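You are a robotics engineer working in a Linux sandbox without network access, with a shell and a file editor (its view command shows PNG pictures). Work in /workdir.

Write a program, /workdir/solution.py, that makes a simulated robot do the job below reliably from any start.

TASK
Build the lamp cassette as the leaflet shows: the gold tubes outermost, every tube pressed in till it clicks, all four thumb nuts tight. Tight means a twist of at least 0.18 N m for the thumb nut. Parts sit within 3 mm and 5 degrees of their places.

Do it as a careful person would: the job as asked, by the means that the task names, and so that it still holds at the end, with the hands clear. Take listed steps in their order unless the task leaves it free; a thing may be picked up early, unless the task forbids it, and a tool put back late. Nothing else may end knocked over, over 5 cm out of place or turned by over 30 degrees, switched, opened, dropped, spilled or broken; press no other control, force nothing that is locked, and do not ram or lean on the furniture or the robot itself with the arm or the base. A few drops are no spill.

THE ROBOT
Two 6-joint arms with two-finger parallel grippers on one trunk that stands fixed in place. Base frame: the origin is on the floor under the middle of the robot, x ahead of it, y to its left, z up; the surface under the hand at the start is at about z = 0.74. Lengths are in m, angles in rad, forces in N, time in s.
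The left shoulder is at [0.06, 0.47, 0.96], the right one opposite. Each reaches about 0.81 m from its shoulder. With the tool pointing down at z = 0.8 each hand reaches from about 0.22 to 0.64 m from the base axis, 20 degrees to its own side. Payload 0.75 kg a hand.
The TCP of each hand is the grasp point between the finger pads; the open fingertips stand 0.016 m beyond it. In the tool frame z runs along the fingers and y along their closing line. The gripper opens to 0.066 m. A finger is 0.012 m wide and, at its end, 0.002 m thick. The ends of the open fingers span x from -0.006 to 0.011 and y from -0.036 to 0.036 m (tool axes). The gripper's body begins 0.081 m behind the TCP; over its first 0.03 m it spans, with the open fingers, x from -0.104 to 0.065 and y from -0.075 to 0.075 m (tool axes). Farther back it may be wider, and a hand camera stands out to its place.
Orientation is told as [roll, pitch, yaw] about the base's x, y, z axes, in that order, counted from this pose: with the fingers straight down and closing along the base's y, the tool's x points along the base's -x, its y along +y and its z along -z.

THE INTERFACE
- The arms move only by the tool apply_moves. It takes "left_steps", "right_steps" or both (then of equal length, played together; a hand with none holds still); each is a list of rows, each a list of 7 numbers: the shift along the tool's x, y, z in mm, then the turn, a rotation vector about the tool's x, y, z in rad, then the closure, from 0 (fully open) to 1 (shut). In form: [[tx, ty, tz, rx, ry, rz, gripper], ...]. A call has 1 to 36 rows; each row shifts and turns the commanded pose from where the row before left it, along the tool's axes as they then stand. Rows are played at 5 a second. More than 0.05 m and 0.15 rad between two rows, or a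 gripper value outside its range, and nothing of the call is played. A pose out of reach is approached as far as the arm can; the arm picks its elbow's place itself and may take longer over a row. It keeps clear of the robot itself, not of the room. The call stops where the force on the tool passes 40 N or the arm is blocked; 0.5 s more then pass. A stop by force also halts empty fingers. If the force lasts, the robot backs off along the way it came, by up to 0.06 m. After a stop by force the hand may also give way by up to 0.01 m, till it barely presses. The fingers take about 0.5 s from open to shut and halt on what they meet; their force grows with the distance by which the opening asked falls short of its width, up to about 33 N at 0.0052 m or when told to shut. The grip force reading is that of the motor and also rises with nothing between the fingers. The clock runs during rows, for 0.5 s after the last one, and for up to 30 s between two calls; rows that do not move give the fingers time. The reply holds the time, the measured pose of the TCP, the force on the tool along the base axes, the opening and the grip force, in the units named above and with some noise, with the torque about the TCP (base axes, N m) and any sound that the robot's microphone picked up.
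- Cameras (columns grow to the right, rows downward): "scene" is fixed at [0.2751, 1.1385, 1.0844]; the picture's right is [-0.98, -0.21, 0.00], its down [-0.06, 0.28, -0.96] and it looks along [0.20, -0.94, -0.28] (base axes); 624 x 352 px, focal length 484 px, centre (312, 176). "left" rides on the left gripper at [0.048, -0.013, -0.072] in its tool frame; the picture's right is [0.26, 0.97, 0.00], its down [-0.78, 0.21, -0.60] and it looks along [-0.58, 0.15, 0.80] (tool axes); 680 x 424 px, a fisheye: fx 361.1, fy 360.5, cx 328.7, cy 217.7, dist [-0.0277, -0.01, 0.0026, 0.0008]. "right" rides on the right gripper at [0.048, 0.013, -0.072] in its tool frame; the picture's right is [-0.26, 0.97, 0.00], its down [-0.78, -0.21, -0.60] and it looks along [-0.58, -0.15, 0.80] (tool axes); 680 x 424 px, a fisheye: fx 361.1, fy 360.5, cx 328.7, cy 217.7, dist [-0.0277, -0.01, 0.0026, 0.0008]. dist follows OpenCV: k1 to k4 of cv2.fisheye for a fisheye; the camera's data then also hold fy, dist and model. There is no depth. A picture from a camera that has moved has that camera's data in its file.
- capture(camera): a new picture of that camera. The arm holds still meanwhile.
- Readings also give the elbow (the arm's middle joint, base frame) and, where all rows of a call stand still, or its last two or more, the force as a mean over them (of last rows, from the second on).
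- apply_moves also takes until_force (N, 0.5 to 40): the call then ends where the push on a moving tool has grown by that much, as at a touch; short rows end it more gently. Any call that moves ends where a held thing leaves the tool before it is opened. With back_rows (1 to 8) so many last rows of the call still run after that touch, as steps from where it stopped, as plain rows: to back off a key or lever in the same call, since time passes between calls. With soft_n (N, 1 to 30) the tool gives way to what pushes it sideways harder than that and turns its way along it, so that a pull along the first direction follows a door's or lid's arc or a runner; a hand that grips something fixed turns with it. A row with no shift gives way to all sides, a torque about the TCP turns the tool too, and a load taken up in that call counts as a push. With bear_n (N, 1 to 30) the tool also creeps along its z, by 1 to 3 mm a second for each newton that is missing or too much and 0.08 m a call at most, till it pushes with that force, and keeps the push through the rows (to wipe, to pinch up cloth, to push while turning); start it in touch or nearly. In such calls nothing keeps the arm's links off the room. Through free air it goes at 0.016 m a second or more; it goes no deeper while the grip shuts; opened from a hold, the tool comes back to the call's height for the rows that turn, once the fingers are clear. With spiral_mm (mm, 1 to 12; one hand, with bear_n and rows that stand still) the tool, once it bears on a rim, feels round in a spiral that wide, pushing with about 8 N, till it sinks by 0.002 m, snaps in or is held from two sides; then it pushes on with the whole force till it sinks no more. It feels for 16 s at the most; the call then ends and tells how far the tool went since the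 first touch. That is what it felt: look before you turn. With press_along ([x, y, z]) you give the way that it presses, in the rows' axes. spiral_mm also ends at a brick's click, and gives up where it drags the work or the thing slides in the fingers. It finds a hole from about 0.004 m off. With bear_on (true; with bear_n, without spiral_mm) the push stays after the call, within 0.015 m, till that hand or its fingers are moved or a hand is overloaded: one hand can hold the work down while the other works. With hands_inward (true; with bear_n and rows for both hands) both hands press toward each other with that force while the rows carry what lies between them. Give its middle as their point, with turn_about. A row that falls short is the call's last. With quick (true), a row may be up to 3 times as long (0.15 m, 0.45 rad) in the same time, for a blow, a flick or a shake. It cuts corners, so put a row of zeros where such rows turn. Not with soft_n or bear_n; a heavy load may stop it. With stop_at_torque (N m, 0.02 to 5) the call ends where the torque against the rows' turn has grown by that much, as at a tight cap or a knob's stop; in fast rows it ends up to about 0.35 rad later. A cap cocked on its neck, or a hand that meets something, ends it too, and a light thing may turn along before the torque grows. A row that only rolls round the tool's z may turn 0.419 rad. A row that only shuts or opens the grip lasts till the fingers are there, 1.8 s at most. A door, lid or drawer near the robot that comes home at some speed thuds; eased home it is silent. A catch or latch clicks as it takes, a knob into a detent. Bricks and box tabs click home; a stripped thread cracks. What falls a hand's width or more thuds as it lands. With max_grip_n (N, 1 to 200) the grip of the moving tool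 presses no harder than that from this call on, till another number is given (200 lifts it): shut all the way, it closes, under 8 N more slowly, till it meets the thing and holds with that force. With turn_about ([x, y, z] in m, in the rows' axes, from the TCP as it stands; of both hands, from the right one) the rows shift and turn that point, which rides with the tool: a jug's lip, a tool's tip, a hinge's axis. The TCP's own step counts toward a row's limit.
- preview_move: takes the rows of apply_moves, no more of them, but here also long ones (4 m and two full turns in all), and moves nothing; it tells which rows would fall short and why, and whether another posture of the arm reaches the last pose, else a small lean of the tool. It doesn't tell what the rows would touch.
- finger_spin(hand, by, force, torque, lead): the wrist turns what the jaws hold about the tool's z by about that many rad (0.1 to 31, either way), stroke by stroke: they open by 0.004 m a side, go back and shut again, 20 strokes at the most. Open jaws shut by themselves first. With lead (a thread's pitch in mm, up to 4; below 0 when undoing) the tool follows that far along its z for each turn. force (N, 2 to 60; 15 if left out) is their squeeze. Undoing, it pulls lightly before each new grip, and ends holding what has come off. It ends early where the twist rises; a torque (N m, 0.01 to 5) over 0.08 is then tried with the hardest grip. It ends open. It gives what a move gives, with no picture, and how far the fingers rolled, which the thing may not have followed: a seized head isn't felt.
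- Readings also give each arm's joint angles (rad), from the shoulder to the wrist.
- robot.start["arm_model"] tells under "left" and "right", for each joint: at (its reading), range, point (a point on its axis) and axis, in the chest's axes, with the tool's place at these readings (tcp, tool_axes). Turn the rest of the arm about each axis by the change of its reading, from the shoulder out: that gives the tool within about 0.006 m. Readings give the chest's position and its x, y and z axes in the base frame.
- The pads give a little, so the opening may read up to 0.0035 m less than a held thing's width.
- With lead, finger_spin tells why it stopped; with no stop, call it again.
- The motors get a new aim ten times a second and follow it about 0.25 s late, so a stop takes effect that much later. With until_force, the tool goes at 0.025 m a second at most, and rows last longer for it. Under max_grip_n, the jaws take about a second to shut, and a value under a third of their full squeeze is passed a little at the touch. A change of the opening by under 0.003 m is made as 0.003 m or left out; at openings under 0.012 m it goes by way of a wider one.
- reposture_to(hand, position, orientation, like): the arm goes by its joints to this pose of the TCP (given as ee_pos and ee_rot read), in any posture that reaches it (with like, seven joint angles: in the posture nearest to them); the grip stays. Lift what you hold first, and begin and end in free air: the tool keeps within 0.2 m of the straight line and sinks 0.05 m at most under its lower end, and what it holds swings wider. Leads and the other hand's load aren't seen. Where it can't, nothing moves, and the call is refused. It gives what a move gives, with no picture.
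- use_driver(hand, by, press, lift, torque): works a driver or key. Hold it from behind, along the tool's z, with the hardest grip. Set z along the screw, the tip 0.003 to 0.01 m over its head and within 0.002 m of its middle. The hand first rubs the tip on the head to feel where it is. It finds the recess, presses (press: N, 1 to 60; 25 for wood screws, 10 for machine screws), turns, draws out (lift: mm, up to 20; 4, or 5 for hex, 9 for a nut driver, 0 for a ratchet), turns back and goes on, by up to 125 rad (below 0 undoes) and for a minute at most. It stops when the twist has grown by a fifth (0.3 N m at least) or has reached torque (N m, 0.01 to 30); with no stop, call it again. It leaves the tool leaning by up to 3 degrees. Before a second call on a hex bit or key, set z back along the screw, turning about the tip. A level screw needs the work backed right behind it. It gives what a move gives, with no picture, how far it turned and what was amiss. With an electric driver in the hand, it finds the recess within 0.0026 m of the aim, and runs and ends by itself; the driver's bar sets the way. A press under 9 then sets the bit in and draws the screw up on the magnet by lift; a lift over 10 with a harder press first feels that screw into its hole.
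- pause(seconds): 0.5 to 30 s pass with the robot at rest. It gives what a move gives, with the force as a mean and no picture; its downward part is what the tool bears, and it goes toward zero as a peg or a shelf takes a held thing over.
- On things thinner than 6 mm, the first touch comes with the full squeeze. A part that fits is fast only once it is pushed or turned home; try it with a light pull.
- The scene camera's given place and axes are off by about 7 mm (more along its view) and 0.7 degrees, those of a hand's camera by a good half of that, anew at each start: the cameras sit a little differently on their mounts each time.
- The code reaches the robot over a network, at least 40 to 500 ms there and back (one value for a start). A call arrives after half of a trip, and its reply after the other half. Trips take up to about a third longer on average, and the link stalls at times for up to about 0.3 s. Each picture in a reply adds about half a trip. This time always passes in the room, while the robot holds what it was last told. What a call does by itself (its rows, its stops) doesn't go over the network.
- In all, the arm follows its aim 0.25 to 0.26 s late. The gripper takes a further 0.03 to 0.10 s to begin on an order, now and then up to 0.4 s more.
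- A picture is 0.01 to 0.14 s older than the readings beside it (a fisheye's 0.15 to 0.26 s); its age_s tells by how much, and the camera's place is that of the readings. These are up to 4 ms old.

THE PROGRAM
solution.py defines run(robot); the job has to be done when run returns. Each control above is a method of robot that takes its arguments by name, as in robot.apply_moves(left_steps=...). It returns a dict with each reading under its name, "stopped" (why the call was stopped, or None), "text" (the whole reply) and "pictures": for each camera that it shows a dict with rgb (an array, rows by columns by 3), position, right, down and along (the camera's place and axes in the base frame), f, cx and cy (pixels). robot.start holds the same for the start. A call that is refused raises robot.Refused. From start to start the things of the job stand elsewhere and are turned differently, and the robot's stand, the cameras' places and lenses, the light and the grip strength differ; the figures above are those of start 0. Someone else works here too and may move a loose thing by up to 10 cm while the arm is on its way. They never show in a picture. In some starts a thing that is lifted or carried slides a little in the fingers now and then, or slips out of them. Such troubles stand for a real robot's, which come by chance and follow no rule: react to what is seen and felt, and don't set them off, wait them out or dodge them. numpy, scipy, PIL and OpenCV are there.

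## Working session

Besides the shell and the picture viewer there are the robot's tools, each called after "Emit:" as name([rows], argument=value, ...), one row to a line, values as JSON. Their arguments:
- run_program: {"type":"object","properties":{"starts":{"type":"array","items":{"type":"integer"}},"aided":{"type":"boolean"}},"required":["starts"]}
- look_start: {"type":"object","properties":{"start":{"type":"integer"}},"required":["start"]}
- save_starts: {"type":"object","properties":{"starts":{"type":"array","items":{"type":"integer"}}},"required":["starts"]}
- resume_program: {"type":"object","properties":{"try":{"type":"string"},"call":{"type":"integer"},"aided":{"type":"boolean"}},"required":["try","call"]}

Start 0 reads:
time: 0.0
left_ee_pos: [0.4485, 0.291, 0.9966]
left_ee_rot: [0.005, 0.013, -0.002]
left_ft_force: [-0.6, 0.8, -0.4]
left_torque: [0.01, -0.05, 0.02]
left_grip_width: 0.066
left_finger_force: 0.1
left_joint angles: [0.431, 0.255, 0.0, 1.447, 0.0, 1.454, 0.429]
left_elbow: [0.181, 0.414, 1.2351]
right_ee_pos: [0.33, -0.1276, 0.9921]
right_ee_rot: [-0.011, 0.007, 0.002]
right_ft_force: [0.3, 0.1, -0.8]
right_torque: [-0.06, 0.01, -0.01]
right_grip_width: 0.066
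right_finger_force: 0.0
right_joint angles: [0.902, 0.284, 0.0, 1.419, 0.0, 1.45, 0.901]
right_elbow: [0.147, -0.3589, 1.231]
chest position: [-0.0002, 0.0002, 0.9601]
chest axes: [[1.0, 0.0, 0.0], [0.0, 1.0, 0.0], [0.0, 0.0, 1.0]]
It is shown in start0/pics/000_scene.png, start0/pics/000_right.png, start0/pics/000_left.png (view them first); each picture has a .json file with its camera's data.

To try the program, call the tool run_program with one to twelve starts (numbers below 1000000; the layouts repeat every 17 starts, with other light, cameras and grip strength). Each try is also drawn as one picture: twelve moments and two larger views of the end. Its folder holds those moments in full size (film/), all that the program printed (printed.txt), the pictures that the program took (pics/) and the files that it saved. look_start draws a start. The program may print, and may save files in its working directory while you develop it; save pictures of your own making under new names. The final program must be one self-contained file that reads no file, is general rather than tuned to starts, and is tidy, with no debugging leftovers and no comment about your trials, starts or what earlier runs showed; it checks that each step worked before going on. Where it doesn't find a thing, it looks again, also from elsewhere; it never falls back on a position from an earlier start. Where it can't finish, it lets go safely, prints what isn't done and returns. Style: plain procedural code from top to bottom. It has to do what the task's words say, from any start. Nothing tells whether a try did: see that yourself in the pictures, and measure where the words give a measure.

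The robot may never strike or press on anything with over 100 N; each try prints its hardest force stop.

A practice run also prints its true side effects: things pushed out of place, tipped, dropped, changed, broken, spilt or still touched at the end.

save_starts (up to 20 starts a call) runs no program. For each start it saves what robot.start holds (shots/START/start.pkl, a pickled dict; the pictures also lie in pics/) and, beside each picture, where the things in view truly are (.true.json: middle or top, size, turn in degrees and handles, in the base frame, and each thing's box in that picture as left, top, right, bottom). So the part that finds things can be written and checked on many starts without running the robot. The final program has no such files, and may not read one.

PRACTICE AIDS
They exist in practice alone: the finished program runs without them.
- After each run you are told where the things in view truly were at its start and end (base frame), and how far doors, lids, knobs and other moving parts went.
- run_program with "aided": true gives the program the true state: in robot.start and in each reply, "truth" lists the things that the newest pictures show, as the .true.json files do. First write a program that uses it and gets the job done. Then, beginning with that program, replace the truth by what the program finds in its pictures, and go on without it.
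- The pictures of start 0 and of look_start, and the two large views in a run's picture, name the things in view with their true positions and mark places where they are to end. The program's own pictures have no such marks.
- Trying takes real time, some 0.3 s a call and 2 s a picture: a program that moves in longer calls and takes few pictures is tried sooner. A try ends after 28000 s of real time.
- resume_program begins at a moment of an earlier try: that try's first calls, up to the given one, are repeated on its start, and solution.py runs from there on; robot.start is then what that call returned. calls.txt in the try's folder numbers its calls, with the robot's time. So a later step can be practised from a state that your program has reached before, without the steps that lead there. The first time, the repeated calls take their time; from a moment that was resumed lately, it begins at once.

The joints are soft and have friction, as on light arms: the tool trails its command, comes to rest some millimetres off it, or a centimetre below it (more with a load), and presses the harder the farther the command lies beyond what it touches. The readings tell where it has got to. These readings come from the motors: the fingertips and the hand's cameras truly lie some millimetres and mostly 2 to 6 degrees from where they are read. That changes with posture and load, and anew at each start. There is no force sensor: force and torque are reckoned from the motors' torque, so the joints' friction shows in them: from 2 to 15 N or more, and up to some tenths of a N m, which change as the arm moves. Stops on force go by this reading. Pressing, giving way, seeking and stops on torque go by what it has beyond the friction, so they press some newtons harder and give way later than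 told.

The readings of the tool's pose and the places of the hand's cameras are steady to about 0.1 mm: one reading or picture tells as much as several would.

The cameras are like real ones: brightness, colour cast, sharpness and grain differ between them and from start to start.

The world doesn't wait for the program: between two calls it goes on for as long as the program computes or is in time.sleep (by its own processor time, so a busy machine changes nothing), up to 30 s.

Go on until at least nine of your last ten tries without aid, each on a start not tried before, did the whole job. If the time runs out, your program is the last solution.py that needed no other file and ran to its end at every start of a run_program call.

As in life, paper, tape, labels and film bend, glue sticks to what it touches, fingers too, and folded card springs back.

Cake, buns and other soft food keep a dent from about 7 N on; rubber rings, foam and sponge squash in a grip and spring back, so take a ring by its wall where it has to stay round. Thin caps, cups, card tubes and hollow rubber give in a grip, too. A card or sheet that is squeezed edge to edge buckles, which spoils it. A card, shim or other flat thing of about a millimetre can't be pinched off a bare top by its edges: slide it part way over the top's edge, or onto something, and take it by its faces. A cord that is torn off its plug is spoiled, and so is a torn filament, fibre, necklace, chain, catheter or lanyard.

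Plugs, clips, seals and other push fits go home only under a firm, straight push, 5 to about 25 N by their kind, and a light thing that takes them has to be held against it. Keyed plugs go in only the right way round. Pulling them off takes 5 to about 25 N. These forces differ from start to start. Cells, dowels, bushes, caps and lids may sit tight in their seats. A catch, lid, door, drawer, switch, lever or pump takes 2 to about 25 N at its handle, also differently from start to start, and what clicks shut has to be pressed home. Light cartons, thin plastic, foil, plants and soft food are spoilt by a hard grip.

```bash
cd /workdir; ls -laR . | head -60; cat start0/pics/*.json; nproc; free -g; python3 -c "import cv2, scipy, numpy; print(cv2.__version__, scipy.__version__, numpy.__version__)"; pip list 2>/dev/null
```

```text
.:
total 16
drwxr-xr-x  4 agent agent 4096 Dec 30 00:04 .
drwxr-xr-x 22 root  root  4096 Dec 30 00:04 ..
drwxr-xr-x  2 agent agent 4096 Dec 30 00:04 pics
drwxr-xr-x  3 agent agent 4096 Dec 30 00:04 start0

./pics:
total 8
drwxr-xr-x 2 agent agent 4096 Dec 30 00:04 .
drwxr-xr-x 4 agent agent 4096 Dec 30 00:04 ..

./start0:
total 12
drwxr-xr-x 3 agent agent 4096 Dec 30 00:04 .
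drwxr-xr-x 4 agent agent 4096 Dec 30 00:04 ..
drwxr-xr-x 2 agent agent 4096 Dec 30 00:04 pics

./start0/pics:
total 1132
drwxr-xr-x 2 agent agent   4096 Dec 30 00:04 .
drwxr-xr-x 3 agent agent   4096 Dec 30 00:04 ..
-rw-r--r-- 1 agent agent    270 Jan  1  1970 000_left.json
-rw-r--r-- 1 agent agent 368689 Jan  1  1970 000_left.png
-rw-r--r-- 1 agent agent    275 Jan  1  1970 000_right.json
-rw-r--r-- 1 agent agent 350808 Jan  1  1970 000_right.png
-rw-r--r-- 1 agent agent    199 Jan  1  1970 000_scene.json
-rw-r--r-- 1 agent agent 410527 Jan  1  1970 000_scene.png
{"position": [0.4013, 0.2782, 1.0699], "right": [-0.256, 0.9666, 0.0075], "down": [0.7822, 0.2026, 0.5891], "along": [0.568, 0.1567, -0.808], "f": 361.1, "cx": 328.7, "cy": 217.7, "fy": 360.5, "dist": [-0.0277, -0.01, 0.0026, 0.0008], "model": "fisheye", "age_s": 0.187}{"position": [0.2821, -0.1136, 1.0657], "right": [0.2542, 0.9671, -0.0117], "down": [0.7794, -0.1976, 0.5945], "along": [0.5726, -0.1602, -0.804], "f": 361.1, "cx": 328.7, "cy": 217.7, "fy": 360.5, "dist": [-0.0277, -0.01, 0.0026, 0.0008], "model": "fisheye", "age_s": 0.244}{"position": [0.2751, 1.1385, 1.0844], "right": [-0.9776, -0.2106, 0.0], "down": [-0.0599, 0.2782, -0.9586], "along": [0.2019, -0.9371, -0.2846], "f": 483.6, "cx": 312.0, "cy": 176.0, "age_s": 0.099}2
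               total        used        free      shared  buff/cache   available
Mem:               3           0           3           0           0           3
Swap:              0           0           0
4.12.0 1.16.1 2.3.5
```

View /workdir/start0/pics/000_scene.png

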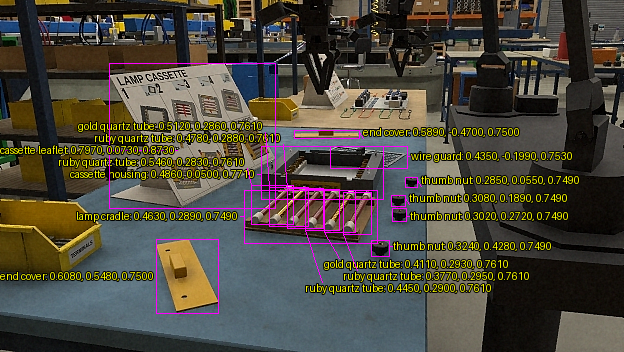

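View /workdir/start0/pics/000_right.png

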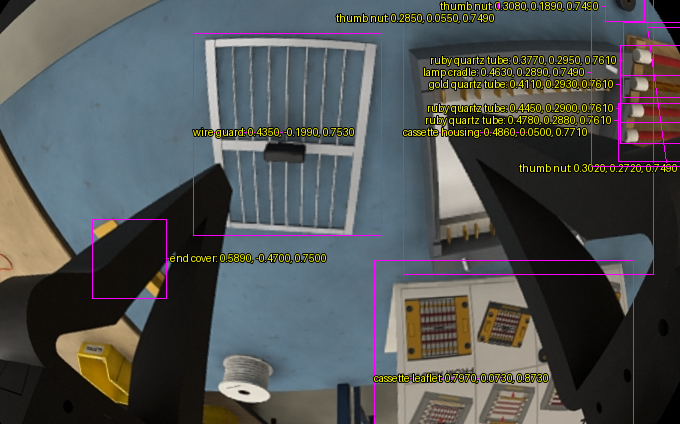

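View /workdir/start0/pics/000_left.png

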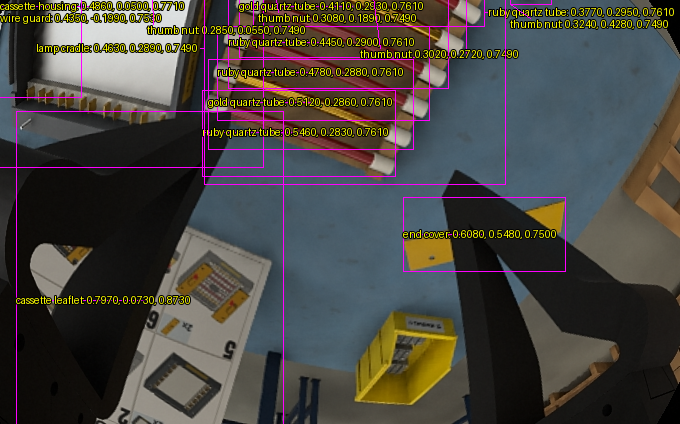

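Emit:
save_starts(starts=[0,1,2,3,4,5,6,7,8,9,10,11,12,13,14,15,16])

```text
shots/0: start.pkl, pics/000_scene.true.json, pics/000_right.true.json, pics/000_left.true.json
shots/1: start.pkl, pics/000_scene.true.json, pics/000_right.true.json, pics/000_left.true.json
shots/2: start.pkl, pics/000_scene.true.json, pics/000_right.true.json, pics/000_left.true.json
shots/3: start.pkl, pics/000_scene.true.json, pics/000_right.true.json, pics/000_left.true.json
shots/4: start.pkl, pics/000_scene.true.json, pics/000_right.true.json, pics/000_left.true.json
shots/5: start.pkl, pics/000_scene.true.json, pics/000_right.true.json, pics/000_left.true.json
shots/6: start.pkl, pics/000_scene.true.json, pics/000_right.true.json, pics/000_left.true.json
shots/7: start.pkl, pics/000_scene.true.json, pics/000_right.true.json, pics/000_left.true.json
shots/8: start.pkl, pics/000_scene.true.json, pics/000_right.true.json, pics/000_left.true.json
shots/9: start.pkl, pics/000_scene.true.json, pics/000_right.true.json, pics/000_left.true.json
shots/10: start.pkl, pics/000_scene.true.json, pics/000_right.true.json, pics/000_left.true.json
shots/11: start.pkl, pics/000_scene.true.json, pics/000_right.true.json, pics/000_left.true.json
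shots/12: start.pkl, pics/000_scene.true.json, pics/000_right.true.json, pics/000_left.true.json
shots/13: start.pkl, pics/000_scene.true.json, pics/000_right.true.json, pics/000_left.true.json
shots/14: start.pkl, pics/000_scene.true.json, pics/000_right.true.json, pics/000_left.true.json
shots/15: start.pkl, pics/000_scene.true.json, pics/000_right.true.json, pics/000_left.true.json
shots/16: start.pkl, pics/000_scene.true.json, pics/000_right.true.json, pics/000_left.true.json
```

Emit:
look_start(start=1)

```text
time: 0.0
left_ee_pos: [0.3815, 0.3537, 1.0224]
left_ee_rot: [0.002, 0.009, 0.0]
left_ft_force: [-0.1, -0.4, -0.3]
left_torque: [0.02, 0.0, -0.01]
left_grip_width: 0.066
left_finger_force: 0.1
left_joint angles: [0.347, -0.044, 0.0, 1.749, 0.0, 1.445, 0.346]
left_elbow: [0.104, 0.454, 1.2622]
right_ee_pos: [0.3517, -0.0361, 0.9607]
right_ee_rot: [-0.01, 0.008, 0.002]
right_ft_force: [0.6, 1.5, 0.4]
right_torque: [-0.06, 0.0, 0.01]
right_grip_width: 0.066
right_finger_force: 0.0
right_joint angles: [0.979, 0.634, 0.0, 0.958, 0.002, 1.564, 0.976]
right_elbow: [0.186, -0.2831, 1.1668]
chest position: [-0.0, 0.0001, 0.9601]
chest axes: [[1.0, 0.0, 0.0], [0.0, 1.0, 0.0], [0.0, 0.0, 1.0]]
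pictures: runs/002_start1/pics/000_scene.png, runs/002_start1/pics/000_right.png, runs/002_start1/pics/000_left.png
```

```bash
cd /workdir; ls shots/0 shots/0/pics runs runs/*; cat shots/0/pics/000_scene.true.json; echo; python3 -c "
import pickle
d=pickle.load(open('shots/0/start.pkl','rb'))
for k,v in d.items():
    if k=='pictures':
        for c,p in v.items(): print(c,{a:(b if a!='rgb' else b.shape) for a,b in p.items()})
    else: print(k,':',v)
"
```

```text
runs:
002_start1

runs/002_start1:
pics

shots/0:
pics
start.pkl

shots/0/pics:
000_left.json
000_left.png
000_left.true.json
000_right.json
000_right.png
000_right.true.json
000_scene.json
000_scene.png
000_scene.true.json
{"time_s": 0.0, "things": [{"name": "cassette housing", "centre": [0.486, 0.05, 0.771], "size": [0.25, 0.234, 0.063], "yaw": 180.0, "tilt": 0, "foot_top_z": [0.74, 0.803], "box": [261, 146, 383, 199]}, {"name": "wire guard", "centre": [0.435, -0.199, 0.753], "size": [0.156, 0.224, 0.026], "yaw": -107.0, "tilt": 0, "foot_top_z": [0.74, 0.766], "box": [330, 146, 407, 168]}, {"name": "end cover", "centre": [0.608, 0.548, 0.75], "size": [0.054, 0.223, 0.02], "yaw": 36.0, "tilt": 0, "foot_top_z": [0.74, 0.76], "box": [156, 239, 218, 313]}, {"name": "end cover", "centre": [0.589, -0.47, 0.75], "size": [0.054, 0.223, 0.02], "yaw": 101.0, "tilt": 0, "foot_top_z": [0.74, 0.76], "box": [294, 130, 359, 138]}, {"name": "gold quartz tube", "centre": [0.411, 0.293, 0.761], "size": [0.19, 0.016, 0.016], "yaw": -94.0, "tilt": 11, "foot_top_z": [0.751, 0.77], "box": [324, 190, 355, 232]}, {"name": "ruby quartz tube", "centre": [0.377, 0.295, 0.761], "size": [0.19, 0.016, 0.016], "yaw": -94.0, "tilt": 11, "foot_top_z": [0.751, 0.77], "box": [343, 192, 371, 234]}, {"name": "ruby quartz tube", "centre": [0.445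, 0.29, 0.761], "size": [0.19, 0.016, 0.016], "yaw": -94.0, "tilt": 11, "foot_top_z": [0.751, 0.77], "box": [305, 189, 339, 230]}, {"name": "ruby quartz tube", "centre": [0.546, 0.283, 0.761], "size": [0.19, 0.016, 0.016], "yaw": -94.0, "tilt": 11, "foot_top_z": [0.751, 0.77], "box": [251, 185, 293, 224]}, {"name": "ruby quartz tube", "centre": [0.478, 0.288, 0.761], "size": [0.19, 0.016, 0.016], "yaw": -94.0, "tilt": 11, "foot_top_z": [0.751, 0.77], "box": [287, 188, 323, 228]}, {"name": "gold quartz tube", "centre": [0.512, 0.286, 0.761], "size": [0.19, 0.016, 0.016], "yaw": -94.0, "tilt": 11, "foot_top_z": [0.751, 0.77], "box": [269, 187, 308, 226]}, {"name": "thumb nut", "centre": [0.324, 0.428, 0.749], "size": [0.026, 0.025, 0.018], "yaw": -132.0, "tilt": 0, "foot_top_z": [0.74, 0.758], "box": [371, 240, 389, 256]}, {"name": "thumb nut", "centre": [0.308, 0.189, 0.749], "size": [0.026, 0.025, 0.018], "yaw": 96.0, "tilt": 0, "foot_top_z": [0.74, 0.758], "box": [391, 195, 405, 206]}, {"name": "thumb nut", "centre": [0.285, 0.055, 0.749], "size": [0.026, 0.025, 0.018], "yaw": -25.0, "tilt": 0, "foot_top_z": [0.74, 0.758], "box": [405, 177, 417, 187]}, {"name": "thumb nut", "centre": [0.302, 0.272, 0.749], "size": [0.026, 0.025, 0.018], "yaw": 18.0, "tilt": 0, "foot_top_z": [0.74, 0.758], "box": [392, 208, 406, 221]}, {"name": "lamp cradle", "centre": [0.463, 0.289, 0.749], "size": [0.194, 0.212, 0.018], "yaw": -94.0, "tilt": 0, "foot_top_z": [0.74, 0.758], "box": [244, 190, 377, 243]}, {"name": "cassette leaflet", "centre": [0.797, 0.073, 0.873], "size": [0.42, 0.193, 0.265], "yaw": -100.0, "tilt": 0, "foot_top_z": [0.74, 1.005], "box": [109, 63, 275, 208]}]}
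stopped : None
text : time: 0.0
left_ee_pos: [0.4485, 0.291, 0.9966]
left_ee_rot: [0.005, 0.013, -0.002]
left_ft_force: [-0.6, 0.8, -0.4]
left_torque: [0.01, -0.05, 0.02]
left_grip_width: 0.066
left_finger_force: 0.1
left_joint angles: [0.431, 0.255, 0.0, 1.447, 0.0, 1.454, 0.429]
left_elbow: [0.181, 0.414, 1.2351]
right_ee_pos: [0.33, -0.1276, 0.9921]
right_ee_rot: [-0.011, 0.007, 0.002]
right_ft_force: [0.3, 0.1, -0.8]
right_torque: [-0.06, 0.01, -0.01]
right_grip_width: 0.066
right_finger_force: 0.0
right_joint angles: [0.902, 0.284, 0.0, 1.419, 0.0, 1.45, 0.901]
right_elbow: [0.147, -0.3589, 1.231]
chest position: [-0.0002, 0.0002, 0.9601]
chest axes: [[1.0, 0.0, 0.0], [0.0, 1.0, 0.0], [0.0, 0.0, 1.0]]
time : 0.0
left_ee_pos : [0.4485, 0.291, 0.9966]
left_ee_rot : [0.005, 0.013, -0.002]
left_ft_force : [-0.6, 0.8, -0.4]
left_torque : [0.01, -0.05, 0.02]
left_grip_width : 0.066
left_finger_force : 0.1
left_joint angles : [0.431, 0.255, 0.0, 1.447, 0.0, 1.454, 0.429]
left_elbow : [0.181, 0.414, 1.2351]
right_ee_pos : [0.33, -0.1276, 0.9921]
right_ee_rot : [-0.011, 0.007, 0.002]
right_ft_force : [0.3, 0.1, -0.8]
right_torque : [-0.06, 0.01, -0.01]
right_grip_width : 0.066
right_finger_force : 0.0
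right_joint angles : [0.902, 0.284, 0.0, 1.419, 0.0, 1.45, 0.901]
right_elbow : [0.147, -0.3589, 1.231]
chest position : [-0.0002, 0.0002, 0.9601]
chest axes : [[1.0, 0.0, 0.0], [0.0, 1.0, 0.0], [0.0, 0.0, 1.0]]
scene {'position': array([0.2751, 1.1385, 1.0844]), 'right': array([-0.9776, -0.2106,  0.    ]), 'down': array([-0.0599,  0.2782, -0.9586]), 'along': array([ 0.2019, -0.9371, -0.2846]), 'f': 483.6, 'cx': 312.0, 'cy': 176.0, 'age_s': 0.099, 'rgb': (352, 624, 3)}
right {'position': array([ 0.2821, -0.1136,  1.0657]), 'right': array([ 0.2542,  0.9671, -0.0117]), 'down': array([ 0.7794, -0.1976,  0.5945]), 'along': array([ 0.5726, -0.1602, -0.804 ]), 'f': 361.1, 'cx': 328.7, 'cy': 217.7, 'fy': 360.5, 'dist': array([-0.0277, -0.01  ,  0.0026,  0.0008]), 'model': 'fisheye', 'age_s': 0.244, 'rgb': (424, 680, 3)}
left {'position': array([0.4013, 0.2782, 1.0699]), 'right': array([-0.256 ,  0.9666,  0.0075]), 'down': array([0.7822, 0.2026, 0.5891]), 'along': array([ 0.568 ,  0.1567, -0.808 ]), 'f': 361.1, 'cx': 328.7, 'cy': 217.7, 'fy': 360.5, 'dist': array([-0.0277, -0.01  ,  0.0026,  0.0008]), 'model': 'fisheye', 'age_s': 0.187, 'rgb': (424, 680, 3)}
arm_model : {'left': {'at': [0.43197, 0.25395, 0.0, 1.44775, 0.00052, 1.45403, 0.43005], 'range': [[-3.05433, 3.05433], [-1.81514, 1.22173], [0.0, 0.0], [0.03491, 3.10669], [-3.05433, 3.05433], [-1.8326, 2.19911], [-3.05433, 3.05433]], 'point': [[0.06, 0.47, -0.048], [0.06, 0.47, 0.0], [0.06, 0.47, 0.0], [0.1808, 0.4143, 0.2754], [0.3609, 0.3313, 0.2493], [0.4509, 0.2898, 0.2362], [0.4495, 0.2904, 0.1315]], 'axis': [[0.0, 0.0, -1.0], [0.4186, 0.9082, 0.0], [0.0, 0.0, 0.0], [0.4186, 0.9082, 0.0], [-0.9004, 0.4151, 0.1306], [0.4186, 0.9082, -0.0005], [0.0131, -0.0055, 0.9999]], 'slides': [False, False, False, False, False, False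, False], 'tcp': [0.4484, 0.2909, 0.0365], 'tool_axes': [[-0.9999, 0.0011, 0.0123], [0.0011, 1.0, 0.0055], [-0.0123, 0.0055, -0.9999]]}, 'right': {'at': [0.90303, 0.28414, 0.0, 1.41948, -0.00017, 1.45054, 0.90111], 'range': [[-3.05433, 3.05433], [-1.81514, 1.22173], [0.0, 0.0], [0.03491, 3.10669], [-3.05433, 3.05433], [-1.8326, 2.19911], [-3.05433, 3.05433]], 'point': [[0.06, -0.47, -0.0481], [0.06, -0.47, 0.0], [0.06, -0.47, 0.0], [0.1475, -0.3591, 0.2713], [0.2702, -0.2034, 0.2448], [0.3316, -0.1256, 0.2316], [0.3308, -0.1266, 0.1269]], 'axis': [[0.0, 0.0, 1.0], [-0.7852, 0.6192, 0.0], [0.0, 0.0, 0.0], [-0.7852, 0.6192, 0.0], [0.6138, 0.7783, -0.1323], [-0.7852, 0.6192, -0.0002], [-0.0076, -0.0099, -0.9999]], 'slides': [False, False, False, False, False, False, False], 'tcp': [0.3301, -0.1276, 0.0319], 'tool_axes': [[-1.0, -0.0012, 0.0068], [-0.0012, 1.0, -0.0099], [-0.0068, -0.0099, -0.9999]]}}
```

View /workdir/runs/002_start1/pics/000_scene.png

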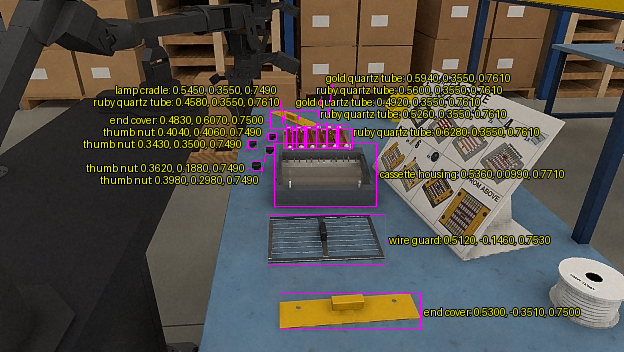

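```bash
cd /workdir; cat > lay.py <<'E'
import json,pickle,sys
import numpy as np
for s in range(17):
    d=pickle.load(open(f'shots/{s}/start.pkl','rb'))
    th={}
    for c in ['scene','left','right']:
        for t in json.load(open(f'shots/{s}/pics/000_{c}.true.json'))['things']:
            th[(t['name'],tuple(t['centre']))]=t
    sc=d['pictures']['scene']
    print('==',s,'L',d['left_ee_pos'],'R',d['right_ee_pos'],'cam',sc['position'],sc['f'],sc['rgb'].shape, 'chest',d['chest position'])
    for k in sorted(th):
        t=th[k]
        if 'tube' in t['name']: continue
        print('   ',t['name'],t['centre'],t['size'],t['yaw'],t['foot_top_z'])
    print('    tubes',[(t['name'][0],t['centre'][:2]) for k,t in sorted(th.items(),key=lambda a:a[0][1]) if 'tube' in t['name']], [t['size'] for t in th.values() if 'tube' in t['name']][0])
E
python3 lay.py
```

```text
== 0 L [0.4485, 0.291, 0.9966] R [0.33, -0.1276, 0.9921] cam [0.2751 1.1385 1.0844] 483.6 (352, 624, 3) chest [-0.0002, 0.0002, 0.9601]
    cassette housing [0.486, 0.05, 0.771] [0.25, 0.234, 0.063] 180.0 [0.74, 0.803]
    cassette leaflet [0.797, 0.073, 0.873] [0.42, 0.193, 0.265] -100.0 [0.74, 1.005]
    end cover [0.589, -0.47, 0.75] [0.054, 0.223, 0.02] 101.0 [0.74, 0.76]
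    end cover [0.608, 0.548, 0.75] [0.054, 0.223, 0.02] 36.0 [0.74, 0.76]
    lamp cradle [0.463, 0.289, 0.749] [0.194, 0.212, 0.018] -94.0 [0.74, 0.758]
    thumb nut [0.285, 0.055, 0.749] [0.026, 0.025, 0.018] -25.0 [0.74, 0.758]
    thumb nut [0.302, 0.272, 0.749] [0.026, 0.025, 0.018] 18.0 [0.74, 0.758]
    thumb nut [0.308, 0.189, 0.749] [0.026, 0.025, 0.018] 96.0 [0.74, 0.758]
    thumb nut [0.324, 0.428, 0.749] [0.026, 0.025, 0.018] -132.0 [0.74, 0.758]
    wire guard [0.435, -0.199, 0.753] [0.156, 0.224, 0.026] -107.0 [0.74, 0.766]
    tubes [('r', [0.377, 0.295]), ('g', [0.411, 0.293]), ('r', [0.445, 0.29]), ('r', [0.478, 0.288]), ('g', [0.512, 0.286]), ('r', [0.546, 0.283])] [0.19, 0.016, 0.016]
== 1 L [0.3815, 0.3537, 1.0224] R [0.3517, -0.0361, 0.9607] cam [ 0.4292 -0.8416  1.2376] 405.4 (352, 624, 3) chest [-0.0, 0.0001, 0.9601]
    cassette housing [0.536, 0.099, 0.771] [0.25, 0.234, 0.063] -94.0 [0.74, 0.803]
    end cover [0.483, 0.607, 0.75] [0.054, 0.223, 0.02] -144.0 [0.74, 0.76]
    end cover [0.53, -0.351, 0.75] [0.054, 0.223, 0.02] 91.0 [0.74, 0.76]
    lamp cradle [0.545, 0.355, 0.749] [0.194, 0.212, 0.018] -90.0 [0.74, 0.758]
    thumb nut [0.343, 0.35, 0.749] [0.026, 0.025, 0.018] 100.0 [0.74, 0.758]
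    thumb nut [0.362, 0.188, 0.749] [0.026, 0.025, 0.018] 47.0 [0.74, 0.758]
    thumb nut [0.398, 0.298, 0.749] [0.026, 0.025, 0.018] 5.0 [0.74, 0.758]
    thumb nut [0.404, 0.406, 0.749] [0.026, 0.025, 0.018] -73.0 [0.74, 0.758]
    wire guard [0.512, -0.146, 0.753] [0.156, 0.224, 0.026] -91.0 [0.74, 0.766]
    tubes [('r', [0.458, 0.355]), ('g', [0.492, 0.355]), ('r', [0.526, 0.355]), ('r', [0.56, 0.355]), ('g', [0.594, 0.355]), ('r', [0.628, 0.355])] [0.19, 0.016, 0.016]
== 2 L [0.3219, 0.3145, 1.0083] R [0.3529, -0.0126, 0.9611] cam [ 0.1651 -0.8717  1.1214] 431.3 (352, 624, 3) chest [-0.0001, 0.0001, 0.96]
    cassette housing [0.433, 0.06, 0.771] [0.25, 0.234, 0.063] -92.0 [0.74, 0.803]
    cassette leaflet [0.74, 0.038, 0.873] [0.42, 0.193, 0.265] -85.0 [0.74, 1.005]
    end cover [0.364, -0.375, 0.75] [0.054, 0.223, 0.02] -83.0 [0.74, 0.76]
    end cover [0.497, 0.533, 0.75] [0.054, 0.223, 0.02] 87.0 [0.74, 0.76]
    lamp cradle [0.449, 0.311, 0.749] [0.194, 0.212, 0.018] -89.0 [0.74, 0.758]
    thumb nut [0.246, 0.365, 0.749] [0.026, 0.025, 0.018] 153.0 [0.74, 0.758]
    thumb nut [0.248, 0.17, 0.749] [0.026, 0.025, 0.018] -133.0 [0.74, 0.758]
    thumb nut [0.265, 0.254, 0.749] [0.026, 0.025, 0.018] 79.0 [0.74, 0.758]
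    thumb nut [0.404, 0.446, 0.749] [0.026, 0.025, 0.018] 170.0 [0.74, 0.758]
    wire guard [0.491, -0.219, 0.753] [0.156, 0.224, 0.026] -90.0 [0.74, 0.766]
    tubes [('r', [0.362, 0.31]), ('g', [0.396, 0.311]), ('r', [0.43, 0.311]), ('r', [0.464, 0.312]), ('g', [0.498, 0.312]), ('r', [0.532, 0.313])] [0.19, 0.016, 0.016]
== 3 L [0.3327, 0.3703, 1.0344] R [0.3534, 0.0174, 0.9587] cam [-0.1613  1.2107  1.3405] 483.6 (352, 624, 3) chest [0.0, 0.0001, 0.9601]
    cassette housing [0.46, 0.1, 0.771] [0.25, 0.234, 0.063] -90.0 [0.74, 0.803]
    end cover [0.387, -0.359, 0.75] [0.054, 0.223, 0.02] 87.0 [0.74, 0.76]
    end cover [0.529, 0.506, 0.75] [0.054, 0.223, 0.02] -93.0 [0.74, 0.76]
    lamp cradle [0.465, 0.354, 0.749] [0.194, 0.212, 0.018] -90.0 [0.74, 0.758]
    thumb nut [0.309, 0.302, 0.749] [0.026, 0.025, 0.018] -147.0 [0.74, 0.758]
    thumb nut [0.366, 0.493, 0.749] [0.026, 0.025, 0.018] 148.0 [0.74, 0.758]
    thumb nut [0.366, 0.566, 0.749] [0.026, 0.025, 0.018] -167.0 [0.74, 0.758]
    thumb nut [0.637, 0.094, 0.749] [0.026, 0.025, 0.018] -39.0 [0.74, 0.758]
    wire guard [0.534, -0.183, 0.753] [0.156, 0.224, 0.026] 8.0 [0.74, 0.766]
    tubes [('r', [0.379, 0.354]), ('g', [0.413, 0.354]), ('r', [0.447, 0.354]), ('r', [0.481, 0.354]), ('g', [0.515, 0.353]), ('r', [0.549, 0.353])] [0.19, 0.016, 0.016]
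== 4 L [0.3903, 0.4496, 1.0398] R [0.353, -0.0217, 0.9616] cam [0.033  1.0097 1.1336] 471.3 (352, 624, 3) chest [0.0002, 0.0002, 0.96]
    cassette housing [0.503, 0.149, 0.771] [0.25, 0.234, 0.063] 80.0 [0.74, 0.803]
    end cover [0.497, -0.248, 0.75] [0.054, 0.223, 0.02] -3.0 [0.74, 0.76]
    end cover [0.504, 0.552, 0.75] [0.054, 0.223, 0.02] -92.0 [0.74, 0.76]
    lamp cradle [0.545, 0.405, 0.749] [0.194, 0.212, 0.018] -90.0 [0.74, 0.758]
    thumb nut [0.344, 0.512, 0.749] [0.026, 0.025, 0.018] -133.0 [0.74, 0.758]
    thumb nut [0.378, 0.363, 0.749] [0.026, 0.025, 0.018] 151.0 [0.74, 0.758]
    thumb nut [0.476, 0.633, 0.749] [0.026, 0.025, 0.018] -112.0 [0.74, 0.758]
    thumb nut [0.566, 0.669, 0.749] [0.026, 0.025, 0.018] -100.0 [0.74, 0.758]
    wire guard [0.635, -0.137, 0.753] [0.156, 0.224, 0.026] -178.0 [0.74, 0.766]
    tubes [('r', [0.459, 0.405]), ('g', [0.493, 0.405]), ('r', [0.527, 0.405]), ('r', [0.561, 0.405]), ('g', [0.595, 0.405]), ('r', [0.629, 0.405])] [0.19, 0.016, 0.016]
== 5 L [0.4208, 0.3615, 1.0132] R [0.3496, -0.051, 0.9614] cam [-0.0033  0.9631  1.2247] 381.0 (352, 624, 3) chest [-0.0002, 0.0, 0.96]
    cassette housing [0.443, 0.047, 0.771] [0.25, 0.234, 0.063] -85.0 [0.74, 0.803]
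    cassette leaflet [0.742, 0.038, 0.873] [0.42, 0.193, 0.265] -100.0 [0.74, 1.005]
    end cover [0.346, 0.548, 0.75] [0.054, 0.223, 0.02] 77.0 [0.74, 0.76]
    end cover [0.382, -0.434, 0.75] [0.054, 0.223, 0.02] -60.0 [0.74, 0.76]
    lamp cradle [0.44, 0.327, 0.749] [0.194, 0.212, 0.018] -85.0 [0.74, 0.758]
    thumb nut [0.245, 0.406, 0.749] [0.026, 0.025, 0.018] -158.0 [0.74, 0.758]
    thumb nut [0.259, 0.202, 0.749] [0.026, 0.025, 0.018] 56.0 [0.74, 0.758]
    thumb nut [0.265, 0.043, 0.749] [0.026, 0.025, 0.018] -96.0 [0.74, 0.758]
    thumb nut [0.597, 0.343, 0.749] [0.026, 0.025, 0.018] 3.0 [0.74, 0.758]
    wire guard [0.437, -0.186, 0.753] [0.156, 0.224, 0.026] -90.0 [0.74, 0.766]
    tubes [('r', [0.354, 0.32]), ('g', [0.387, 0.323]), ('r', [0.421, 0.325]), ('r', [0.455, 0.328]), ('g', [0.489, 0.331]), ('r', [0.523, 0.334])] [0.19, 0.016, 0.016]
== 6 L [0.3939, 0.2394, 1.0041] R [0.3519, -0.0399, 0.9926] cam [0.2846 0.9543 1.1246] 425.2 (352, 624, 3) chest [-0.0002, 0.0, 0.9601]
    cassette housing [0.485, 0.032, 0.771] [0.25, 0.234, 0.063] -97.0 [0.74, 0.803]
    end cover [0.47, 0.455, 0.75] [0.054, 0.223, 0.02] -90.0 [0.74, 0.76]
    end cover [0.578, -0.425, 0.75] [0.054, 0.223, 0.02] 102.0 [0.74, 0.76]
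    lamp cradle [0.509, 0.301, 0.749] [0.194, 0.212, 0.018] -85.0 [0.74, 0.758]
    thumb nut [0.312, 0.127, 0.749] [0.026, 0.025, 0.018] -133.0 [0.74, 0.758]
    thumb nut [0.317, 0.348, 0.749] [0.026, 0.025, 0.018] -23.0 [0.74, 0.758]
    thumb nut [0.32, 0.436, 0.749] [0.026, 0.025, 0.018] 122.0 [0.74, 0.758]
    thumb nut [0.351, 0.262, 0.749] [0.026, 0.025, 0.018] -92.0 [0.74, 0.758]
    wire guard [0.426, -0.242, 0.753] [0.156, 0.224, 0.026] -90.0 [0.74, 0.766]
    tubes [('r', [0.423, 0.293]), ('g', [0.457, 0.296]), ('r', [0.491, 0.299]), ('r', [0.524, 0.302]), ('g', [0.558, 0.305]), ('r', [0.592, 0.308])] [0.19, 0.016, 0.016]
== 7 L [0.3666, 0.4612, 1.0396] R [0.3537, 0.0143, 0.9613] cam [ 0.2704 -0.8819  1.1682] 421.5 (352, 624, 3) chest [-0.0001, -0.0003, 0.9601]
    cassette housing [0.443, 0.106, 0.771] [0.25, 0.234, 0.063] -88.0 [0.74, 0.803]
    cassette leaflet [0.739, 0.101, 0.873] [0.42, 0.193, 0.265] -83.0 [0.74, 1.005]
    end cover [0.363, -0.366, 0.75] [0.054, 0.223, 0.02] -74.0 [0.74, 0.76]
    end cover [0.488, 0.612, 0.75] [0.054, 0.223, 0.02] 83.0 [0.74, 0.76]
    lamp cradle [0.431, 0.394, 0.749] [0.194, 0.212, 0.018] -95.0 [0.74, 0.758]
    thumb nut [0.247, 0.489, 0.749] [0.026, 0.025, 0.018] 69.0 [0.74, 0.758]
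    thumb nut [0.259, 0.123, 0.749] [0.026, 0.025, 0.018] 16.0 [0.74, 0.758]
    thumb nut [0.26, 0.246, 0.749] [0.026, 0.025, 0.018] 142.0 [0.74, 0.758]
    thumb nut [0.667, 0.391, 0.749] [0.026, 0.025, 0.018] -84.0 [0.74, 0.758]
    wire guard [0.433, -0.142, 0.753] [0.156, 0.224, 0.026] -95.0 [0.74, 0.766]
    tubes [('r', [0.345, 0.401]), ('g', [0.378, 0.398]), ('r', [0.412, 0.395]), ('r', [0.446, 0.393]), ('g', [0.48, 0.39]), ('r', [0.514, 0.387])] [0.19, 0.016, 0.016]
== 8 L [0.3452, 0.2353, 1.0421] R [0.3508, -0.0414, 0.9608] cam [ 0.1648 -0.9056  1.1188] 464.7 (352, 624, 3) chest [0.0, -0.0, 0.96]
    cassette housing [0.446, 0.093, 0.771] [0.25, 0.234, 0.063] -84.0 [0.74, 0.803]
    cassette leaflet [0.735, 0.064, 0.873] [0.42, 0.193, 0.265] -89.0 [0.74, 1.005]
    end cover [0.42, 0.505, 0.75] [0.054, 0.223, 0.02] -90.0 [0.74, 0.76]
    end cover [0.443, -0.368, 0.75] [0.054, 0.223, 0.02] 29.0 [0.74, 0.76]
    lamp cradle [0.466, 0.363, 0.749] [0.194, 0.212, 0.018] -89.0 [0.74, 0.758]
    thumb nut [0.251, 0.013, 0.749] [0.026, 0.025, 0.018] -111.0 [0.74, 0.758]
    thumb nut [0.254, 0.24, 0.749] [0.026, 0.025, 0.018] -93.0 [0.74, 0.758]
    thumb nut [0.27, 0.181, 0.749] [0.026, 0.025, 0.018] -16.0 [0.74, 0.758]
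    thumb nut [0.406, 0.609, 0.749] [0.026, 0.025, 0.018] 158.0 [0.74, 0.758]
    wire guard [0.458, -0.143, 0.753] [0.156, 0.224, 0.026] -89.0 [0.74, 0.766]
    tubes [('r', [0.379, 0.361]), ('g', [0.413, 0.362]), ('r', [0.447, 0.363]), ('r', [0.481, 0.363]), ('g', [0.515, 0.364]), ('r', [0.549, 0.364])] [0.19, 0.016, 0.016]
== 9 L [0.3727, 0.307, 1.0497] R [0.2862, -0.049, 1.0546] cam [0.2137 1.0593 1.2089] 421.9 (352, 624, 3) chest [-0.0, 0.0002, 0.9601]
    cassette housing [0.512, 0.107, 0.771] [0.25, 0.234, 0.063] 1.0 [0.74, 0.803]
    end cover [0.539, -0.397, 0.75] [0.054, 0.223, 0.02] -51.0 [0.74, 0.76]
    end cover [0.576, 0.582, 0.75] [0.054, 0.223, 0.02] 105.0 [0.74, 0.76]
    lamp cradle [0.508, 0.355, 0.749] [0.194, 0.212, 0.018] -89.0 [0.74, 0.758]
    thumb nut [0.321, 0.161, 0.749] [0.026, 0.025, 0.018] 135.0 [0.74, 0.758]
    thumb nut [0.326, 0.373, 0.749] [0.026, 0.025, 0.018] -147.0 [0.74, 0.758]
    thumb nut [0.332, 0.28, 0.749] [0.026, 0.025, 0.018] 50.0 [0.74, 0.758]
    thumb nut [0.379, 0.487, 0.749] [0.026, 0.025, 0.018] 92.0 [0.74, 0.758]
    wire guard [0.465, -0.167, 0.753] [0.156, 0.224, 0.026] -116.0 [0.74, 0.766]
    tubes [('r', [0.421, 0.353]), ('g', [0.455, 0.354]), ('r', [0.489, 0.355]), ('r', [0.523, 0.355]), ('g', [0.557, 0.356]), ('r', [0.591, 0.357])] [0.19, 0.016, 0.016]
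== 10 L [0.4247, 0.3445, 1.0469] R [0.3471, -0.0699, 0.9613] cam [-0.3577  1.0707  1.4874] 483.6 (352, 624, 3) chest [0.0, -0.0, 0.96]
    cassette housing [0.481, 0.097, 0.771] [0.25, 0.234, 0.063] -89.0 [0.74, 0.803]
    end cover [0.574, 0.578, 0.75] [0.054, 0.223, 0.02] 78.0 [0.74, 0.76]
    end cover [0.613, -0.375, 0.75] [0.054, 0.223, 0.02] 85.0 [0.74, 0.76]
    lamp cradle [0.555, 0.361, 0.749] [0.194, 0.212, 0.018] -103.0 [0.74, 0.758]
    thumb nut [0.339, 0.318, 0.749] [0.026, 0.025, 0.018] 99.0 [0.74, 0.758]
    thumb nut [0.34, 0.509, 0.749] [0.026, 0.025, 0.018] 138.0 [0.74, 0.758]
    thumb nut [0.379, 0.422, 0.749] [0.026, 0.025, 0.018] 4.0 [0.74, 0.758]
    thumb nut [0.384, 0.307, 0.749] [0.026, 0.025, 0.018] 8.0 [0.74, 0.758]
    wire guard [0.578, -0.185, 0.753] [0.156, 0.224, 0.026] -112.0 [0.74, 0.766]
    tubes [('r', [0.471, 0.38]), ('g', [0.504, 0.372]), ('r', [0.537, 0.365]), ('r', [0.571, 0.358]), ('g', [0.604, 0.35]), ('r', [0.637, 0.343])] [0.19, 0.016, 0.016]
== 11 L [0.3278, 0.2606, 1.0913] R [0.3524, -0.0343, 0.9976] cam [-0.233   1.5295  1.585 ] 483.6 (352, 624, 3) chest [0.0001, -0.0001, 0.96]
    cassette housing [0.484, 0.038, 0.771] [0.25, 0.234, 0.063] -19.0 [0.74, 0.803]
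    cassette leaflet [0.771, -0.057, 0.873] [0.42, 0.193, 0.265] -91.0 [0.74, 1.005]
    end cover [0.469, 0.522, 0.75] [0.054, 0.223, 0.02] 97.0 [0.74, 0.76]
    end cover [0.494, -0.457, 0.75] [0.054, 0.223, 0.02] -72.0 [0.74, 0.76]
    lamp cradle [0.495, 0.305, 0.749] [0.194, 0.212, 0.018] -90.0 [0.74, 0.758]
    thumb nut [0.287, 0.39, 0.749] [0.026, 0.025, 0.018] 95.0 [0.74, 0.758]
    thumb nut [0.289, 0.466, 0.749] [0.026, 0.025, 0.018] -170.0 [0.74, 0.758]
    thumb nut [0.308, 0.261, 0.749] [0.026, 0.025, 0.018] -140.0 [0.74, 0.758]
    thumb nut [0.377, 0.443, 0.749] [0.026, 0.025, 0.018] -43.0 [0.74, 0.758]
    wire guard [0.419, -0.233, 0.753] [0.156, 0.224, 0.026] 90.0 [0.74, 0.766]
    tubes [('r', [0.408, 0.305]), ('g', [0.442, 0.305]), ('r', [0.476, 0.305]), ('r', [0.51, 0.305]), ('g', [0.544, 0.305]), ('r', [0.578, 0.305])] [0.19, 0.016, 0.016]
== 12 L [0.3911, 0.4225, 1.042] R [0.3533, -0.0134, 0.9616] cam [-0.0144  1.0506  1.1381] 483.6 (352, 624, 3) chest [0.0, 0.0001, 0.9599]
    cassette housing [0.521, 0.173, 0.771] [0.25, 0.234, 0.063] -79.0 [0.74, 0.803]
    end cover [0.509, -0.292, 0.75] [0.054, 0.223, 0.02] -28.0 [0.74, 0.76]
    end cover [0.55, 0.614, 0.75] [0.054, 0.223, 0.02] -93.0 [0.74, 0.76]
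    lamp cradle [0.555, 0.455, 0.749] [0.194, 0.212, 0.018] -85.0 [0.74, 0.758]
    thumb nut [0.341, 0.581, 0.749] [0.026, 0.025, 0.018] -75.0 [0.74, 0.758]
    thumb nut [0.348, 0.524, 0.749] [0.026, 0.025, 0.018] -179.0 [0.74, 0.758]
    thumb nut [0.407, 0.507, 0.749] [0.026, 0.025, 0.018] 119.0 [0.74, 0.758]
    thumb nut [0.5, 0.719, 0.749] [0.026, 0.025, 0.018] 145.0 [0.74, 0.758]
    wire guard [0.533, -0.064, 0.753] [0.156, 0.224, 0.026] -90.0 [0.74, 0.766]
    tubes [('r', [0.468, 0.448]), ('g', [0.502, 0.451]), ('r', [0.536, 0.454]), ('r', [0.57, 0.456]), ('g', [0.604, 0.459]), ('r', [0.638, 0.462])] [0.19, 0.016, 0.016]
== 13 L [0.3625, 0.209, 1.0018] R [0.3399, -0.0981, 0.9898] cam [ 0.2242 -1.2644  1.3164] 483.6 (352, 624, 3) chest [0.0001, 0.0, 0.9598]
    cassette housing [0.482, 0.03, 0.771] [0.25, 0.234, 0.063] -85.0 [0.74, 0.803]
    end cover [0.485, 0.525, 0.75] [0.054, 0.223, 0.02] 91.0 [0.74, 0.76]
    end cover [0.497, -0.45, 0.75] [0.054, 0.223, 0.02] -81.0 [0.74, 0.76]
    lamp cradle [0.463, 0.303, 0.749] [0.194, 0.212, 0.018] -91.0 [0.74, 0.758]
    thumb nut [0.285, 0.311, 0.749] [0.026, 0.025, 0.018] -177.0 [0.74, 0.758]
    thumb nut [0.297, 0.403, 0.749] [0.026, 0.025, 0.018] 164.0 [0.74, 0.758]
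    thumb nut [0.306, -0.037, 0.749] [0.026, 0.025, 0.018] -64.0 [0.74, 0.758]
    thumb nut [0.313, 0.223, 0.749] [0.026, 0.025, 0.018] -160.0 [0.74, 0.758]
    wire guard [0.494, -0.241, 0.753] [0.156, 0.224, 0.026] 108.0 [0.74, 0.766]
    tubes [('r', [0.377, 0.304]), ('g', [0.411, 0.304]), ('r', [0.445, 0.304]), ('r', [0.479, 0.303]), ('g', [0.513, 0.303]), ('r', [0.547, 0.303])] [0.19, 0.016, 0.016]
== 14 L [0.3382, 0.2458, 1.0283] R [0.2827, -0.0657, 1.0717] cam [ 0.1734 -0.8136  1.3282] 472.0 (352, 624, 3) chest [0.0, -0.0001, 0.96]
    cassette housing [0.516, 0.086, 0.771] [0.25, 0.234, 0.063] -1.0 [0.74, 0.803]
    end cover [0.483, 0.612, 0.75] [0.054, 0.223, 0.02] -40.0 [0.74, 0.76]
    end cover [0.63, -0.368, 0.75] [0.054, 0.223, 0.02] -111.0 [0.74, 0.76]
    lamp cradle [0.539, 0.346, 0.749] [0.194, 0.212, 0.018] -90.0 [0.74, 0.758]
    thumb nut [0.35, 0.215, 0.749] [0.026, 0.025, 0.018] 82.0 [0.74, 0.758]
    thumb nut [0.357, 0.142, 0.749] [0.026, 0.025, 0.018] -77.0 [0.74, 0.758]
    thumb nut [0.389, 0.425, 0.749] [0.026, 0.025, 0.018] 4.0 [0.74, 0.758]
    thumb nut [0.391, 0.473, 0.749] [0.026, 0.025, 0.018] -104.0 [0.74, 0.758]
    wire guard [0.483, -0.145, 0.753] [0.156, 0.224, 0.026] -87.0 [0.74, 0.766]
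    tubes [('r', [0.453, 0.346]), ('g', [0.487, 0.346]), ('r', [0.521, 0.346]), ('r', [0.555, 0.346]), ('g', [0.589, 0.346]), ('r', [0.623, 0.347])] [0.19, 0.016, 0.016]
== 15 L [0.3277, 0.3784, 1.0473] R [0.3536, -0.0095, 0.9616] cam [-0.0936  1.0175  1.2879] 419.7 (352, 624, 3) chest [-0.0001, -0.0001, 0.96]
    cassette housing [0.325, 0.153, 0.771] [0.25, 0.234, 0.063] 179.0 [0.74, 0.803]
    cassette leaflet [0.662, 0.065, 0.873] [0.42, 0.193, 0.265] -95.0 [0.74, 1.005]
    end cover [0.363, -0.325, 0.75] [0.054, 0.223, 0.02] -157.0 [0.74, 0.76]
    end cover [0.426, 0.629, 0.75] [0.054, 0.223, 0.02] -66.0 [0.74, 0.76]
    lamp cradle [0.383, 0.408, 0.749] [0.194, 0.212, 0.018] -84.0 [0.74, 0.758]
    thumb nut [0.203, 0.315, 0.749] [0.026, 0.025, 0.018] 39.0 [0.74, 0.758]
    thumb nut [0.21, 0.402, 0.749] [0.026, 0.025, 0.018] -114.0 [0.74, 0.758]
    thumb nut [0.23, 0.479, 0.749] [0.026, 0.025, 0.018] -161.0 [0.74, 0.758]
    thumb nut [0.51, 0.266, 0.749] [0.026, 0.025, 0.018] -135.0 [0.74, 0.758]
    wire guard [0.407, -0.073, 0.753] [0.156, 0.224, 0.026] 84.0 [0.74, 0.766]
    tubes [('r', [0.297, 0.398]), ('g', [0.33, 0.402]), ('r', [0.364, 0.406]), ('r', [0.398, 0.409]), ('g', [0.432, 0.413]), ('r', [0.466, 0.417])] [0.19, 0.016, 0.016]
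== 16 L [0.3694, 0.3378, 1.0592] R [0.3528, -0.0163, 0.9609] cam [0.0277 1.0528 1.2881] 403.5 (352, 624, 3) chest [0.0001, -0.0002, 0.96]
    cassette housing [0.399, 0.074, 0.771] [0.25, 0.234, 0.063] -1.0 [0.74, 0.803]
    cassette leaflet [0.697, 0.222, 0.873] [0.42, 0.193, 0.265] -87.0 [0.74, 1.005]
    end cover [0.43, -0.389, 0.75] [0.054, 0.223, 0.02] -128.0 [0.74, 0.76]
    end cover [0.454, 0.577, 0.75] [0.054, 0.223, 0.02] 7.0 [0.74, 0.76]
    lamp cradle [0.431, 0.319, 0.749] [0.194, 0.212, 0.018] -96.0 [0.74, 0.758]
    thumb nut [0.247, 0.254, 0.749] [0.026, 0.025, 0.018] 47.0 [0.74, 0.758]
    thumb nut [0.266, 0.442, 0.749] [0.026, 0.025, 0.018] -104.0 [0.74, 0.758]
    thumb nut [0.267, 0.494, 0.749] [0.026, 0.025, 0.018] 154.0 [0.74, 0.758]
    thumb nut [0.376, 0.578, 0.749] [0.026, 0.025, 0.018] -103.0 [0.74, 0.758]
    wire guard [0.446, -0.159, 0.753] [0.156, 0.224, 0.026] -83.0 [0.74, 0.766]
    tubes [('r', [0.345, 0.327]), ('g', [0.379, 0.324]), ('r', [0.413, 0.321]), ('r', [0.447, 0.318]), ('g', [0.481, 0.314]), ('r', [0.514, 0.311])] [0.19, 0.016, 0.016]
```

```bash
cd /workdir; mkdir -p v; python3 -c "
import pickle,cv2,numpy as np
for g in range(3):
    ims=[]
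    for s in range(g*6,min(17,g*6+6)):
        d=pickle.load(open(f'shots/{s}/start.pkl','rb'))
        im=d['pictures']['scene']['rgb'][:,:,::-1].copy()
        cv2.putText(im,str(s),(5,25),0,1,(0,255,0),2)
        ims.append(im)
    while len(ims)<6: ims.append(ims[0]*0)
    cv2.imwrite(f'v/sc{g}.png',np.vstack([np.hstack(ims[i:i+2]) for i in (0,2,4)]))
"
```

```text
(no output)
```

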